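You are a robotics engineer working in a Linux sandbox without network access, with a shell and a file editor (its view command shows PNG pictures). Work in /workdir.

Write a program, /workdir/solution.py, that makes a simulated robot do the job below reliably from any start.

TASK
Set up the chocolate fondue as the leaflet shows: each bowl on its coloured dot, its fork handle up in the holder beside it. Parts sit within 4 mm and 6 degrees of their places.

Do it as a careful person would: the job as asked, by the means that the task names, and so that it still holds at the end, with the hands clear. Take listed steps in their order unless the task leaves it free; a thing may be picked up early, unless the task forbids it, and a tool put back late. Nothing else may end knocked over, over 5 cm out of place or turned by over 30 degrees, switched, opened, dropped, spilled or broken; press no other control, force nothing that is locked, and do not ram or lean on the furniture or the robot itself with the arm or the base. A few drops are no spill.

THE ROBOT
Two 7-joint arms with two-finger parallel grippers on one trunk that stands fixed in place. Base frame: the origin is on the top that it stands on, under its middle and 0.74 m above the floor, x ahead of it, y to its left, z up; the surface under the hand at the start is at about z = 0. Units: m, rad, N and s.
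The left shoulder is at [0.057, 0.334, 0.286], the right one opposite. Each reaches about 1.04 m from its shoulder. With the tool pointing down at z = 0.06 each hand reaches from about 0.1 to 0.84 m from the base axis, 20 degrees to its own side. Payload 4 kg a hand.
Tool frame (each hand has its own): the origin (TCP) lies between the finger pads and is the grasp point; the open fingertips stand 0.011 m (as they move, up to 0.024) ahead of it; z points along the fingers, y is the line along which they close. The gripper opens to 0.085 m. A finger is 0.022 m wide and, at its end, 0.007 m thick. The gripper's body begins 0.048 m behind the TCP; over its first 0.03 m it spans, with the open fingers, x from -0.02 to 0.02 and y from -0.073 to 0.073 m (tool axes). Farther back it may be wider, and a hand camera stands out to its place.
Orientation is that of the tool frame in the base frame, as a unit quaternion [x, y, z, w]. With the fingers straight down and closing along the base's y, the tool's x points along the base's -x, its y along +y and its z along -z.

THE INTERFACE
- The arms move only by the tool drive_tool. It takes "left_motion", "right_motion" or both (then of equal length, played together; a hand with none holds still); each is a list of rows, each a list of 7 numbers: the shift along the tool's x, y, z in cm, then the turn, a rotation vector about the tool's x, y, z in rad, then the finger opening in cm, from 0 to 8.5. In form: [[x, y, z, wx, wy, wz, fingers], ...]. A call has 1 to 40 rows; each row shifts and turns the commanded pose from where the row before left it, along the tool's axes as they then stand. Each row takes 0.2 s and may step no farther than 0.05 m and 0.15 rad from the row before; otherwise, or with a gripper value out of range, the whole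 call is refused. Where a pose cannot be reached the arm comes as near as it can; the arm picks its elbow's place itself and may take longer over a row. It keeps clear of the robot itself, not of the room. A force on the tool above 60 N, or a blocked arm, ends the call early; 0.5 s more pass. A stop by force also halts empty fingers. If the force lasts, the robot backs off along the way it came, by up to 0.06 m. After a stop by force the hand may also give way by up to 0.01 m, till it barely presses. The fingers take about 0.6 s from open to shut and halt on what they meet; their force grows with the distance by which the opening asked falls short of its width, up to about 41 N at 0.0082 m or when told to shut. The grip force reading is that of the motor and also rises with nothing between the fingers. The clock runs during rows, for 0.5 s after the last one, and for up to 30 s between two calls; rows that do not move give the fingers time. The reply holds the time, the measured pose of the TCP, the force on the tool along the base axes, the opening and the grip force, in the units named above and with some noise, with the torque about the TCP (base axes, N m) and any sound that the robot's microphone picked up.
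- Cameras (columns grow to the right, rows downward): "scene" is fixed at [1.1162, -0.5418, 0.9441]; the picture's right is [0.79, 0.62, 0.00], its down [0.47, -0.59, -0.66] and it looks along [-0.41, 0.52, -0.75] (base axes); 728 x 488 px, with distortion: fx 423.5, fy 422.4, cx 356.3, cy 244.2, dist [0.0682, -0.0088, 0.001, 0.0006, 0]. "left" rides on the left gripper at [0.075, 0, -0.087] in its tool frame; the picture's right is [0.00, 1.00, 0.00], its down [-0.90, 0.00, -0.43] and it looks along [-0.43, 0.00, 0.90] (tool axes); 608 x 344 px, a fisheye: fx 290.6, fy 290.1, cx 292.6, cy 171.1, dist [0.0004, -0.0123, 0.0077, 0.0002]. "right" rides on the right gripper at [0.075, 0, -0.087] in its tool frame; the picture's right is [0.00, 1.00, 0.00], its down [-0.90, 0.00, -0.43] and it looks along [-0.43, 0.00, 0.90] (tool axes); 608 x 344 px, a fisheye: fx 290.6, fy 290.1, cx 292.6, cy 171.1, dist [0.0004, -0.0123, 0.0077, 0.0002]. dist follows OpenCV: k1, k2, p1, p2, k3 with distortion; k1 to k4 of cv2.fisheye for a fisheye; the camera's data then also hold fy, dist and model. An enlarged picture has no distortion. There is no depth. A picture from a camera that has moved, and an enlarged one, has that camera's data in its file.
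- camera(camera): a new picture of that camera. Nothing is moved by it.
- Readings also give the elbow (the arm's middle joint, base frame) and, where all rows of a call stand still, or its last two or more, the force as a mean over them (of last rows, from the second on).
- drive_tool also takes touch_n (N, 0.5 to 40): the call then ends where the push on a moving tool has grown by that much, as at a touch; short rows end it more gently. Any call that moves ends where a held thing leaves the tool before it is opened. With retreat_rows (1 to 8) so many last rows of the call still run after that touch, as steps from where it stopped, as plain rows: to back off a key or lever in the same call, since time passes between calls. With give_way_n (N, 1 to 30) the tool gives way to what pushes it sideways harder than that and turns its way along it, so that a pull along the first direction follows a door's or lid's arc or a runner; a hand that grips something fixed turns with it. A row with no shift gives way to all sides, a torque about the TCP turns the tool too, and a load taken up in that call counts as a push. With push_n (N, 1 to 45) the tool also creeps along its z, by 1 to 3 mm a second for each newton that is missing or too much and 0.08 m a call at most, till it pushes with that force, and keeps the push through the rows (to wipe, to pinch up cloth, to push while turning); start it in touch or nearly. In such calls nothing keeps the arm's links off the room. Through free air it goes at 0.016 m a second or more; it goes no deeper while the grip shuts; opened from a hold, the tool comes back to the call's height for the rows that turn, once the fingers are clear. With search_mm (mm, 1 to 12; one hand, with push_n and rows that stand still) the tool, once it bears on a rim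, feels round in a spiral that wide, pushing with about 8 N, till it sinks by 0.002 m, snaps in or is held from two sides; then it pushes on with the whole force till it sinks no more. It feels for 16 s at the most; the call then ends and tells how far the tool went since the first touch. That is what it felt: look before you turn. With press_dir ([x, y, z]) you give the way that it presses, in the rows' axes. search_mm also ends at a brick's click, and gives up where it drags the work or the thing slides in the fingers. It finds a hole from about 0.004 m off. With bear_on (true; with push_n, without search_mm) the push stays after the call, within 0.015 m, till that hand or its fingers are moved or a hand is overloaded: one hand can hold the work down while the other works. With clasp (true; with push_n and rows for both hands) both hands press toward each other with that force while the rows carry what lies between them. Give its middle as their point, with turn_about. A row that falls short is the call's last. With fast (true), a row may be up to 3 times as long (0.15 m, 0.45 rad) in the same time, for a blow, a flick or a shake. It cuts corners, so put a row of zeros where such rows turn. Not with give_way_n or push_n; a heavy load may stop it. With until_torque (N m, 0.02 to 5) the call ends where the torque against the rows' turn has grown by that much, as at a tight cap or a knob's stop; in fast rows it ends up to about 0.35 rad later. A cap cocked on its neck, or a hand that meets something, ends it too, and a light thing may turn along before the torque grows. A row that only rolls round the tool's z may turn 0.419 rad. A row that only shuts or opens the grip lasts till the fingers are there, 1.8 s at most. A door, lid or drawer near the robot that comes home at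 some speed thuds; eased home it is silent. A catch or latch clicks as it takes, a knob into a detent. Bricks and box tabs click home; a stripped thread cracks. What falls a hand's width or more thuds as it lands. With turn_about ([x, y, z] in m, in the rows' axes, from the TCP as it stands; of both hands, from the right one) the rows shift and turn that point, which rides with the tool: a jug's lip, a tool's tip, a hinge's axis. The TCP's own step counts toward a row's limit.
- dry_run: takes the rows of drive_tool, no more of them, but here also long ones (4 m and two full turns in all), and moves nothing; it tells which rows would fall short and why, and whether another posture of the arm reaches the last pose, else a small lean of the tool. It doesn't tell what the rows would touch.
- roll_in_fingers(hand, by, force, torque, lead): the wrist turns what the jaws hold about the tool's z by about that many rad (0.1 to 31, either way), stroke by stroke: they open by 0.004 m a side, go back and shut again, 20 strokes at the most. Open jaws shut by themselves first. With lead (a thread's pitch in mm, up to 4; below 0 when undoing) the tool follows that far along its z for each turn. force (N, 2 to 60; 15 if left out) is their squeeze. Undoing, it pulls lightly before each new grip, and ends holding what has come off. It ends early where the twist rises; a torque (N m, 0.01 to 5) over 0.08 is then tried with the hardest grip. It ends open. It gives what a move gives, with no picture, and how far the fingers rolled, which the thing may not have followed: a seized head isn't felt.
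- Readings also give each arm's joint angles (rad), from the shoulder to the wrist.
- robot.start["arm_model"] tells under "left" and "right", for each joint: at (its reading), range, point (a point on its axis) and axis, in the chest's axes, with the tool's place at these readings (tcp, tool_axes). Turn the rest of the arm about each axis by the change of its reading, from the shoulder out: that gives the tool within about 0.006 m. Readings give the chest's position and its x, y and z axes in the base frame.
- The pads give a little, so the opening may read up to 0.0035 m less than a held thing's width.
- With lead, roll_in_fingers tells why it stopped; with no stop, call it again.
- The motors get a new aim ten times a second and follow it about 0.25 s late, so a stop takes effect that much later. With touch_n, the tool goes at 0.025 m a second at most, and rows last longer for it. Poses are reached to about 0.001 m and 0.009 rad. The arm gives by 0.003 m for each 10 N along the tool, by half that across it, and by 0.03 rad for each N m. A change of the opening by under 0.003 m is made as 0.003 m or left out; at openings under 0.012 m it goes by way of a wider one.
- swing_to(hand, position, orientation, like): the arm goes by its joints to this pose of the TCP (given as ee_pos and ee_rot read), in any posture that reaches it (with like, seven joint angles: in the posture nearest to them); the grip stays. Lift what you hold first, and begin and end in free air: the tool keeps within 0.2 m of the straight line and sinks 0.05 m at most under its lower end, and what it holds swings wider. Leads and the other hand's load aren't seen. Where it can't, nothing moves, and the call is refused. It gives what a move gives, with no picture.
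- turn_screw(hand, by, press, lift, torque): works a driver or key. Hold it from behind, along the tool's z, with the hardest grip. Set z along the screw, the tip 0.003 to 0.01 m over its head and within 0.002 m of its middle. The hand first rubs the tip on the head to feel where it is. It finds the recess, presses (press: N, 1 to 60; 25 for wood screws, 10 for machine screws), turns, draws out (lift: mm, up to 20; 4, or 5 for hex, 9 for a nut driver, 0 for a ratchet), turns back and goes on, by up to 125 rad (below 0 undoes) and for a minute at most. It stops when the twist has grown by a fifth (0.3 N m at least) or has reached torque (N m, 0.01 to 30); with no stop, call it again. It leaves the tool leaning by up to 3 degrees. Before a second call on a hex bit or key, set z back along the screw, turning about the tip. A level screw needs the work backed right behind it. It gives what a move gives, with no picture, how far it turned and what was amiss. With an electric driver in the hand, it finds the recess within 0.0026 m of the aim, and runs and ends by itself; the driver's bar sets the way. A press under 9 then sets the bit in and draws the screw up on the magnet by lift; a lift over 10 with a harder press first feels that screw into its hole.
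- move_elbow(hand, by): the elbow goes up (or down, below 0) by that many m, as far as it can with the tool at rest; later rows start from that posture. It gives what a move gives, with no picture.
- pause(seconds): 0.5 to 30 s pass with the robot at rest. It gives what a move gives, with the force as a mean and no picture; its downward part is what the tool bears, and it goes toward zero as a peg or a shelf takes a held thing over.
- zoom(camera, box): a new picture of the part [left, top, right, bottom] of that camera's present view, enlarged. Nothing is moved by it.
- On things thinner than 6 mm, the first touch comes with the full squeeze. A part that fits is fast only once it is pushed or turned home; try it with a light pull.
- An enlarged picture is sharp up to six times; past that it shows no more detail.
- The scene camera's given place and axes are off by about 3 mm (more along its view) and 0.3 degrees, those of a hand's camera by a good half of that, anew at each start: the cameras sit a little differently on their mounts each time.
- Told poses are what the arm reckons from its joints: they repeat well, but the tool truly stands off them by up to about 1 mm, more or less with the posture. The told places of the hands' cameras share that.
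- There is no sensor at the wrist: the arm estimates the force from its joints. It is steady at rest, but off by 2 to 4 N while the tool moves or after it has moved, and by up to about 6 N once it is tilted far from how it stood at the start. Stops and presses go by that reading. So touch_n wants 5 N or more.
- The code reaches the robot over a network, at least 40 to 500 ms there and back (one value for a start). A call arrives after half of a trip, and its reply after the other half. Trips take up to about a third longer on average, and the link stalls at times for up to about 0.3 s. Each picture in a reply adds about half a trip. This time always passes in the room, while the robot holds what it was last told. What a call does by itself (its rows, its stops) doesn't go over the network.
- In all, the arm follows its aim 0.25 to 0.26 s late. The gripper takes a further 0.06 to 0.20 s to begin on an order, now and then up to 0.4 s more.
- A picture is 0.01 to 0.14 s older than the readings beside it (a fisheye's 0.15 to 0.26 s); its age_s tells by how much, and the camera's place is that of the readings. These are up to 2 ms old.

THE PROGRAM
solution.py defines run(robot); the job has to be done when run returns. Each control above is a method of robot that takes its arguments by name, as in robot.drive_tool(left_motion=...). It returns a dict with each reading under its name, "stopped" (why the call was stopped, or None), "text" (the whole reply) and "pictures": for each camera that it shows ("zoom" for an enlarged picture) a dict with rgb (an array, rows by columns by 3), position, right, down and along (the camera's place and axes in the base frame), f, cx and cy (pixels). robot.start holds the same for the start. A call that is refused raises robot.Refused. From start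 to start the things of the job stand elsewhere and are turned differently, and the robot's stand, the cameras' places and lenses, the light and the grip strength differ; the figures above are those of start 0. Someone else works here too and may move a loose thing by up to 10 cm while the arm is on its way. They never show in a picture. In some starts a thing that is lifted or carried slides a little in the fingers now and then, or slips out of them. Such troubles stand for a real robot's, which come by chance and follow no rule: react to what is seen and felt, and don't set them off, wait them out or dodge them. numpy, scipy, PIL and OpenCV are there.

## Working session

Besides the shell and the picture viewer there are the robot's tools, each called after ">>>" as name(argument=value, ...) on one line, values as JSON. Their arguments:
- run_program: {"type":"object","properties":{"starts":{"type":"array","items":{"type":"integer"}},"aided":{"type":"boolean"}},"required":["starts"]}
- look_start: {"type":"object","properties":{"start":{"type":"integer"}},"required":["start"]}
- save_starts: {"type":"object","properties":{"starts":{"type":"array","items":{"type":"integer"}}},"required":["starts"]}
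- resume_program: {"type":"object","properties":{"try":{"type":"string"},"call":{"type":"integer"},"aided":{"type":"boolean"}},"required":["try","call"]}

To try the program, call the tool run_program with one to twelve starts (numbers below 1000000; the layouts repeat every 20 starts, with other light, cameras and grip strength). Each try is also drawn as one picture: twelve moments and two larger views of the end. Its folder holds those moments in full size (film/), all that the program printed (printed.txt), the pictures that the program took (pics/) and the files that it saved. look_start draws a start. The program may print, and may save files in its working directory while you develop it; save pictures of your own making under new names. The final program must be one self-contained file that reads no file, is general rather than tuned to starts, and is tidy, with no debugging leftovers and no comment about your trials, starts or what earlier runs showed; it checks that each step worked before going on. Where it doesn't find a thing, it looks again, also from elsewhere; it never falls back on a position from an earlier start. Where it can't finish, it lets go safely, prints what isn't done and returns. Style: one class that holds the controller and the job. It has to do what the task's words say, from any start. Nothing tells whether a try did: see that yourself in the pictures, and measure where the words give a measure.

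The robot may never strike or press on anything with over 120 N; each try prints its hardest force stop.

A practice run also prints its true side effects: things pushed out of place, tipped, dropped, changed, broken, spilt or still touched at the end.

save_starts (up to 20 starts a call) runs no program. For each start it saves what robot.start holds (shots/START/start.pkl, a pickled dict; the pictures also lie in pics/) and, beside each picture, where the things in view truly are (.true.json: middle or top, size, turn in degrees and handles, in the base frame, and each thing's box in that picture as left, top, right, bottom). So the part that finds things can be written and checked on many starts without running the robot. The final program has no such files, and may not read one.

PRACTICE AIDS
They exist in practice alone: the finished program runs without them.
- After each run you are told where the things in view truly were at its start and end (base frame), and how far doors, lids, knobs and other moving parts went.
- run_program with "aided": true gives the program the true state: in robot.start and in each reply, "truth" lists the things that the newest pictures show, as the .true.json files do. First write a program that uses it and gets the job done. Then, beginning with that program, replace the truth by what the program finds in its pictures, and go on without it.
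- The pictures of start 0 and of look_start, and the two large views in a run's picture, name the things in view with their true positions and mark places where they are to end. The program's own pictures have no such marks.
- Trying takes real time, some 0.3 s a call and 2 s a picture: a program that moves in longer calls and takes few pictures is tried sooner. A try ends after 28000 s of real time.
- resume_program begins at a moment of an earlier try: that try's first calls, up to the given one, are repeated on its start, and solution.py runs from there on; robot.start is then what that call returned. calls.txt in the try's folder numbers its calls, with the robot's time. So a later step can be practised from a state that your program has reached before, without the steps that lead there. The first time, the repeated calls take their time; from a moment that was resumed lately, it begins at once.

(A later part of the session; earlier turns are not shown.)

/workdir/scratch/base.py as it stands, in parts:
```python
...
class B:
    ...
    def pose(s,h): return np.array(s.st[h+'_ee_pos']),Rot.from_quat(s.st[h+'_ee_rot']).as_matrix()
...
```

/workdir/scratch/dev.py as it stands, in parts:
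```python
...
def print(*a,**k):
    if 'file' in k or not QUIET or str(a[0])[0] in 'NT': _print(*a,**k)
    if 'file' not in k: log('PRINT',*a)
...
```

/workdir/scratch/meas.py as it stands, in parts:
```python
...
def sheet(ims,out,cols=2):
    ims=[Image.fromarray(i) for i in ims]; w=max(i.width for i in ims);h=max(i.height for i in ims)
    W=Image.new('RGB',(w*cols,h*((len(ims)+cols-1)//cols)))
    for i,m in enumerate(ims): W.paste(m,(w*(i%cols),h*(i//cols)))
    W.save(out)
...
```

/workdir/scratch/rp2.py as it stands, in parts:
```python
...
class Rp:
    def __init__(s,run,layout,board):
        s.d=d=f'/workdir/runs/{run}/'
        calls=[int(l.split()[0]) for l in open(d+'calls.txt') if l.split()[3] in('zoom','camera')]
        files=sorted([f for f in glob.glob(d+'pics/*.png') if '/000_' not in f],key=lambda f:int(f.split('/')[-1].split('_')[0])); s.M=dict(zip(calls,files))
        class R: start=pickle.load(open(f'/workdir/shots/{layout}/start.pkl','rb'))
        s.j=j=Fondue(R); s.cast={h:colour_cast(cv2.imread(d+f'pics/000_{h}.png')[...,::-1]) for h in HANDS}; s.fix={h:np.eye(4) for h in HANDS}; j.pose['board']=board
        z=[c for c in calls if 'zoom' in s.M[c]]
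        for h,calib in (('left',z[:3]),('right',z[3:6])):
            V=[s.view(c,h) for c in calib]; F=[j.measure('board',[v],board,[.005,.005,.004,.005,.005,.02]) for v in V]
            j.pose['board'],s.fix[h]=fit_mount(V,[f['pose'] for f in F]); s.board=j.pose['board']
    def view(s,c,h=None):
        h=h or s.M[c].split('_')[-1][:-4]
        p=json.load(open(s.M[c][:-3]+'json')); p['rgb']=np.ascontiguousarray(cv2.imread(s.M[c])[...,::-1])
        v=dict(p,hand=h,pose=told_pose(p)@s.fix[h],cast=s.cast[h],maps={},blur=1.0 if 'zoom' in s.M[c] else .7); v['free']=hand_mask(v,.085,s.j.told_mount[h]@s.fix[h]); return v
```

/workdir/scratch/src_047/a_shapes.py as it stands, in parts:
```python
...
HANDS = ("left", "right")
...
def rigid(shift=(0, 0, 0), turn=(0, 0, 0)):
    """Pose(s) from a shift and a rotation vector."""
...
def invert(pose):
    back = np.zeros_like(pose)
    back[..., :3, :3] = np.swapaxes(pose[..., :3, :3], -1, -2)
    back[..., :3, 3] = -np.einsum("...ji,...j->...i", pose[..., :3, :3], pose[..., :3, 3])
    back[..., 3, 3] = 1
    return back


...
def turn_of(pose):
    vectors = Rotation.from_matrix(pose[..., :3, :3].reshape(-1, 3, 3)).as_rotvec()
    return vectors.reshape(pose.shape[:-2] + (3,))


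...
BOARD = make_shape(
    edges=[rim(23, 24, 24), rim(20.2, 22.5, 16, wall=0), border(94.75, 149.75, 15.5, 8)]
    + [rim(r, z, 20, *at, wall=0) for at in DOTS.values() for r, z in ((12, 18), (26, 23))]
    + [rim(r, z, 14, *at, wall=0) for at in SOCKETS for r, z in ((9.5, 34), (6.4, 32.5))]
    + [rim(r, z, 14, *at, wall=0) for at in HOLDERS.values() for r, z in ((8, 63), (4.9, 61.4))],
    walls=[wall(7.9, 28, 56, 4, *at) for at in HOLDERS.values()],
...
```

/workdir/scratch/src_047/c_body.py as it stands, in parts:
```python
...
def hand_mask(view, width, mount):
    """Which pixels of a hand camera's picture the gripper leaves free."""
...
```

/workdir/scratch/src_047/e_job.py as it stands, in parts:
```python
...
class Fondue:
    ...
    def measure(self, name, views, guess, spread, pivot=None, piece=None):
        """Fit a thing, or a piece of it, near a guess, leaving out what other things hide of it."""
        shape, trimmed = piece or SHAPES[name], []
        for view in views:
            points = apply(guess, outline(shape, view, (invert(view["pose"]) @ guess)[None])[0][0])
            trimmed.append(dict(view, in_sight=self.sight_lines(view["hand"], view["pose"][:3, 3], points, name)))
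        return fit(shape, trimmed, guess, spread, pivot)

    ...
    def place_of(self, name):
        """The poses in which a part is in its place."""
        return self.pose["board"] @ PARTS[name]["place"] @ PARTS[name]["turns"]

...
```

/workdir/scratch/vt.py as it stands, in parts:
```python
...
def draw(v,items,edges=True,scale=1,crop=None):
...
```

```bash
cd /workdir; grep "zoom\|camera" runs/047_start719/calls.txt | awk '$1<300{printf "%s%s ",$1,substr($4,1,1)}'; cat scratch/vt.py | head -30 | cut -c1-200
```

```text
3c 5c 8c 10c 13z 15z 17z 20c 22c 25z 27z 29z 31c 33c 36z 38z 40z 42c 44c 46z 54z 63z 65z 67z 75z 84z 86z 88z 96z 103c 105c 107z 115z 118c 120c 122z 124z 126z 135z 137z 140c 142c 144z 146c 148c 150z 158z 167z 169z 171z 173c 175c 178z 186z 195z 197z 199z 201c 203c 205z 213z 222z 224z 227z 235z 244z 246z 248z 256z 265z 267z 269z 277z 286z 288z 291z 299z import sys,time,pickle,glob; sys.path.insert(0,'/workdir/scratch')
from meas import sheet
exec(''.join(open(f'/workdir/src/{n}.py').read() for n in ['a_shapes','b_vision','c_body','d_parts','e_job']))
def loadrun(n,s='*'):
    D=pickle.load(open(glob.glob(f'/workdir/runs/{n:03d}_start{s}/dev.pkl')[0],'rb'))
    for v in D['views']:
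        v['rgb']=cv2.imdecode(v['rgb'],1); v['maps']={}; v['free']=hand_mask(v,v['width'],v['mount'])
    return D
def draw(v,items,edges=True,scale=1,crop=None):
    im=v['rgb'].copy(); im[~v['free']]=im[~v['free']]//2+np.array([0,0,70],'u1')
    if scale!=1: im=cv2.resize(im,None,fx=scale,fy=scale,interpolation=cv2.INTER_AREA if scale<1 else cv2.INTER_CUBIC)
    if edges:
        d=(edges_of(v)[0].data[:,:2]+.5)*scale-.5; d=np.clip(np.rint(d).astype(int),0,np.array(im.shape[1::-1])-1); im[d[:,1],d[:,0]]=(255,255,255)
    for sh,pose in items:
        _,u,a,s,f=outline(sh,v,(invert(v['pose'])@pose)[None])
        for q in u[0][f[0]]:
            if abs(q).max()<3000: cv2.circle(im,tuple(np.rint((q+.5)*scale-.5).astype(int)),1,(255,0,255),-1)
    if crop: im=im[int(crop[1]*scale):int(crop[3]*scale),int(crop[0]*scale):int(crop[2]*scale)]
    return im
def show(n,r,frame=np.eye(4)):
    P=invert(frame)@r['pose']; print(n,np.round(P[:3,3]*1000,2),np.round(np.degrees(turn_of(P)),2),'e%.2f p%.2f s%.2f'%(r['edge'],r['paint'],r['shown']))
def mshow(D,ids,out='/workdir/scratch/a.png',cols=3,edges=False,scale=1):
    ims=[]
    for i in ids:
        m=D['meas'][i]
        for k in m['views']: ims.append(draw(D['views'][k],[(SHAPES[m['name']],m['result']['pose'])],edges,scale))
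    sheet(ims,out,min(cols,len(ims)))
def ortho(v,frame,z,half,s):
    g=np.arange(-half,half,s); X=np.stack(np.broadcast_arrays(g[:,None],g[None,:],z),-1).reshape(-1,3)
    u=pixels(v,apply(invert(v['pose'])@frame,X)).reshape(len(g),len(g),2).astype('f4')
```

```bash
cd /workdir/scratch; sed -i 's/def __init__(s,run,layout,board):/def __init__(s,run,layout,board,skip=0):/; s/z=\[c for c in calls if .zoom. in s.M\[c\]\]$/z=[c for c in calls if "zoom" in s.M[c]][skip:]/' rp2.py; cat > t27.py <<'EOF'
from rp2 import *
r=Rp('047_start719',719,rigid([.667,.012,0],[0,0,np.radians(-188)]),3); j=r.j; B0=j.pose['board']
for h in HANDS: print(h,np.round(r.fix[h][:3,3]*1000,2),np.round(np.degrees(turn_of(r.fix[h])),2)); j.mount[h]=j.told_mount[h]@r.fix[h]
print(np.round(B0[:3,3]*1000,1),np.round(np.degrees(turn_of(B0)),2))
j.solids=lambda *a:[]; ims=[]
for c,h,w in [(c,'left',.085) for c in (25,27,29)]+[(c,'right',.085) for c in (36,38,40)]+[(54,'right',.0375),(63,'right',.085),(65,'right',.085),(75,'right',.012),(84,'right',.085),(86,'right',.085),(96,'right',.012),(115,'left',.012),(122,'right',.085),(124,'right',.085),(126,'left',.012),(135,'left',.085),(137,'left',.085),(158,'right',.012),(167,'right',.085)]:
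    v=r.view(c,h); v['free']=hand_mask(v,w,j.mount[h]); T=v['pose']@invert(j.mount[h])
    f=j.measure('board',[v],B0,[.004,.004,.003,.005,.005,.01]); print(c,h,np.round(T[:3,3]*1000),'e%.2f s%.2f'%(f['edge'],f['shown']),np.round(1000*(f['pose']-B0)[:3,3],1),np.round(np.degrees(turn_of(f['pose']@invert(B0))),2))
    if c in (75,96,115,126): ims.append(draw(v,[(BOARD,B0)],False,1))
sheet(ims,'a.png',2); print([np.round(j.place_of(f'leg {i}')[0,:2,3]*1000,1) for i in (1,2,3)])
EOF
python3 t27.py 2>&1 | tail -30 | cut -c1-170
```

```text
left [ 1.25  1.94 -0.13] [ 0.05  0.01 -0.05]
right [ 0.78  1.06 -2.7 ] [-0.03 -0.01 -0.07]
[ 6.666e+02  2.600e+00 -2.000e-01] [4.0000e-02 9.0000e-02 1.7083e+02]
25 left [664.   4. 130.] e0.93 s0.83 [ 0.5 -0.2  0.4] [-0.04  0.    0.15]
27 left [632.  21. 240.] e0.92 s0.94 [ 0.4 -0.2 -0.1] [ 0.01 -0.02  0.17]
29 left [664.   6. 130.] e0.91 s0.89 [ 0.5 -0.2 -0. ] [-0.04 -0.03  0.14]
36 right [662.  -1. 132.] e0.92 s0.93 [-0.  -0.  -0.1] [-0.08  0.04 -0.03]
38 right [631. -19. 240.] e0.94 s0.87 [ 0. -0.  0.] [-0.03  0.03  0.01]
40 right [660.  -0. 130.] e0.93 s0.87 [-0.  0. -0.] [-0.    0.01  0.01]
54 right [666.   3.  81.] e0.86 s0.47 [ 0.3 -0.1  0.5] [ 0.    0.01 -0.06]
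63 right [634.  29. 126.] e0.91 s0.64 [ 0.1 -0.2 -0.1] [-0.01  0.01  0.  ]
65 right [669.  -6. 135.] e0.86 s0.72 [0.3 0.4 0.3] [ 0.02 -0.02  0.  ]
75 right [721.  -7. 134.] e0.82 s0.41 [0.3 0.2 0.4] [ 0.    0.05 -0.02]
84 right [680.  -5. 163.] e0.88 s0.75 [-0.1  0.1  0.3] [-0.    0.03  0.01]
86 right [717. -13. 172.] e0.85 s0.63 [ 0.3  0.2 -0. ] [ 0.04 -0.01  0.02]
96 right [643.  54. 134.] e0.50 s0.36 [-0.2  8.8  0.2] [0.   0.   0.14]
115 left [646.  54. 135.] e0.49 s0.30 [-0.1  8.6  0.6] [-0.  -0.   0.1]
122 right [645.  62. 134.] e0.39 s0.39 [0.5 7.3 1.6] [ 0.02 -0.02  0.1 ]
124 right [670. -79. 165.] e0.64 s0.66 [-1.   8.2  1.4] [-0.02 -0.09  0.82]
126 left [670. -80. 166.] e0.51 s0.62 [-1.9  8.   1.4] [-0.04 -0.04  0.36]
135 left [627.  99. 166.] e0.71 s0.69 [-0.5  8.8 -0.2] [ 0.05 -0.    1.11]
137 left [638.  55. 174.] e0.77 s0.64 [-0.1  8.9  0.1] [-0.06 -0.01  1.32]
158 right [633. -32. 134.] e0.51 s0.34 [1.6 7.3 0.7] [-0.01 -0.01 -0.12]
167 right [640. -73. 164.] e0.83 s0.65 [-0.2  9.   0.1] [-0.02  0.03  1.27]
[array([721.3,  -6.2]), array([646.9,  54.4]), array([631.7, -40.3])]
```

View /workdir/scratch/a.png

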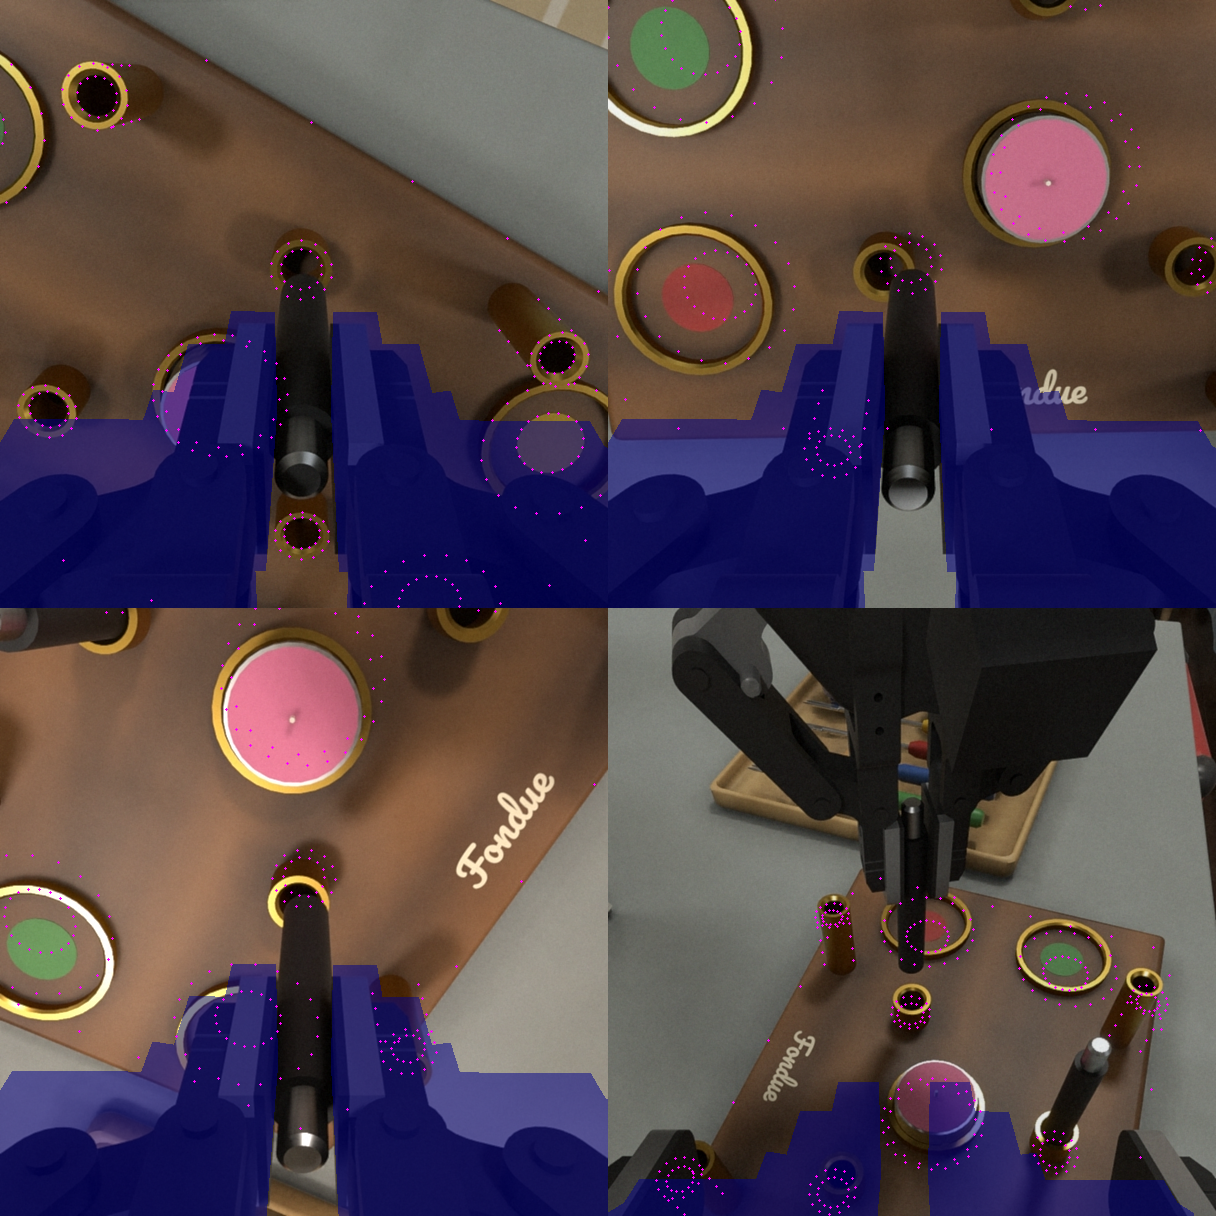

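```bash
cd /workdir && cmp solution.py scratch/solution_047.py && echo same && python3 -c "import ast,sys; t=ast.parse(open('solution.py').read()); print('classes:',[n.name for n in t.body if isinstance(n,ast.ClassDef)]); print('run' in [n.name for n in t.body if isinstance(n,ast.FunctionDef)])" && wc -l solution.py && grep -nE "open\(|imread|imwrite|np\.load|pickle|truth|savez|\.save\(" solution.py | head; echo ---; grep -nE "^(import|from) " solution.py; echo ---; grep -n "print(" solution.py | cut -c1-150; echo ---; grep -niE "#.*(trial|earlier run|start [0-9]|debug|todo)" solution.py | head; ls -dt */ | head
```

```text
same
classes: ['Fondue']
True
1817 solution.py
---
8:import itertools
10:import cv2
11:import numpy as np
12:from scipy.spatial import cKDTree
13:from scipy.spatial.transform import Rotation
---
1728:                print(f"{what}: {trouble}")
1813:        print("Not done: " + ", ".join(undone) if undone else "The fondue is set up.")
---
scratch/
shots/
runs/
src_040/
__pycache__/
src_037/
src_036/
src_035/
src_033/
src_031/
```

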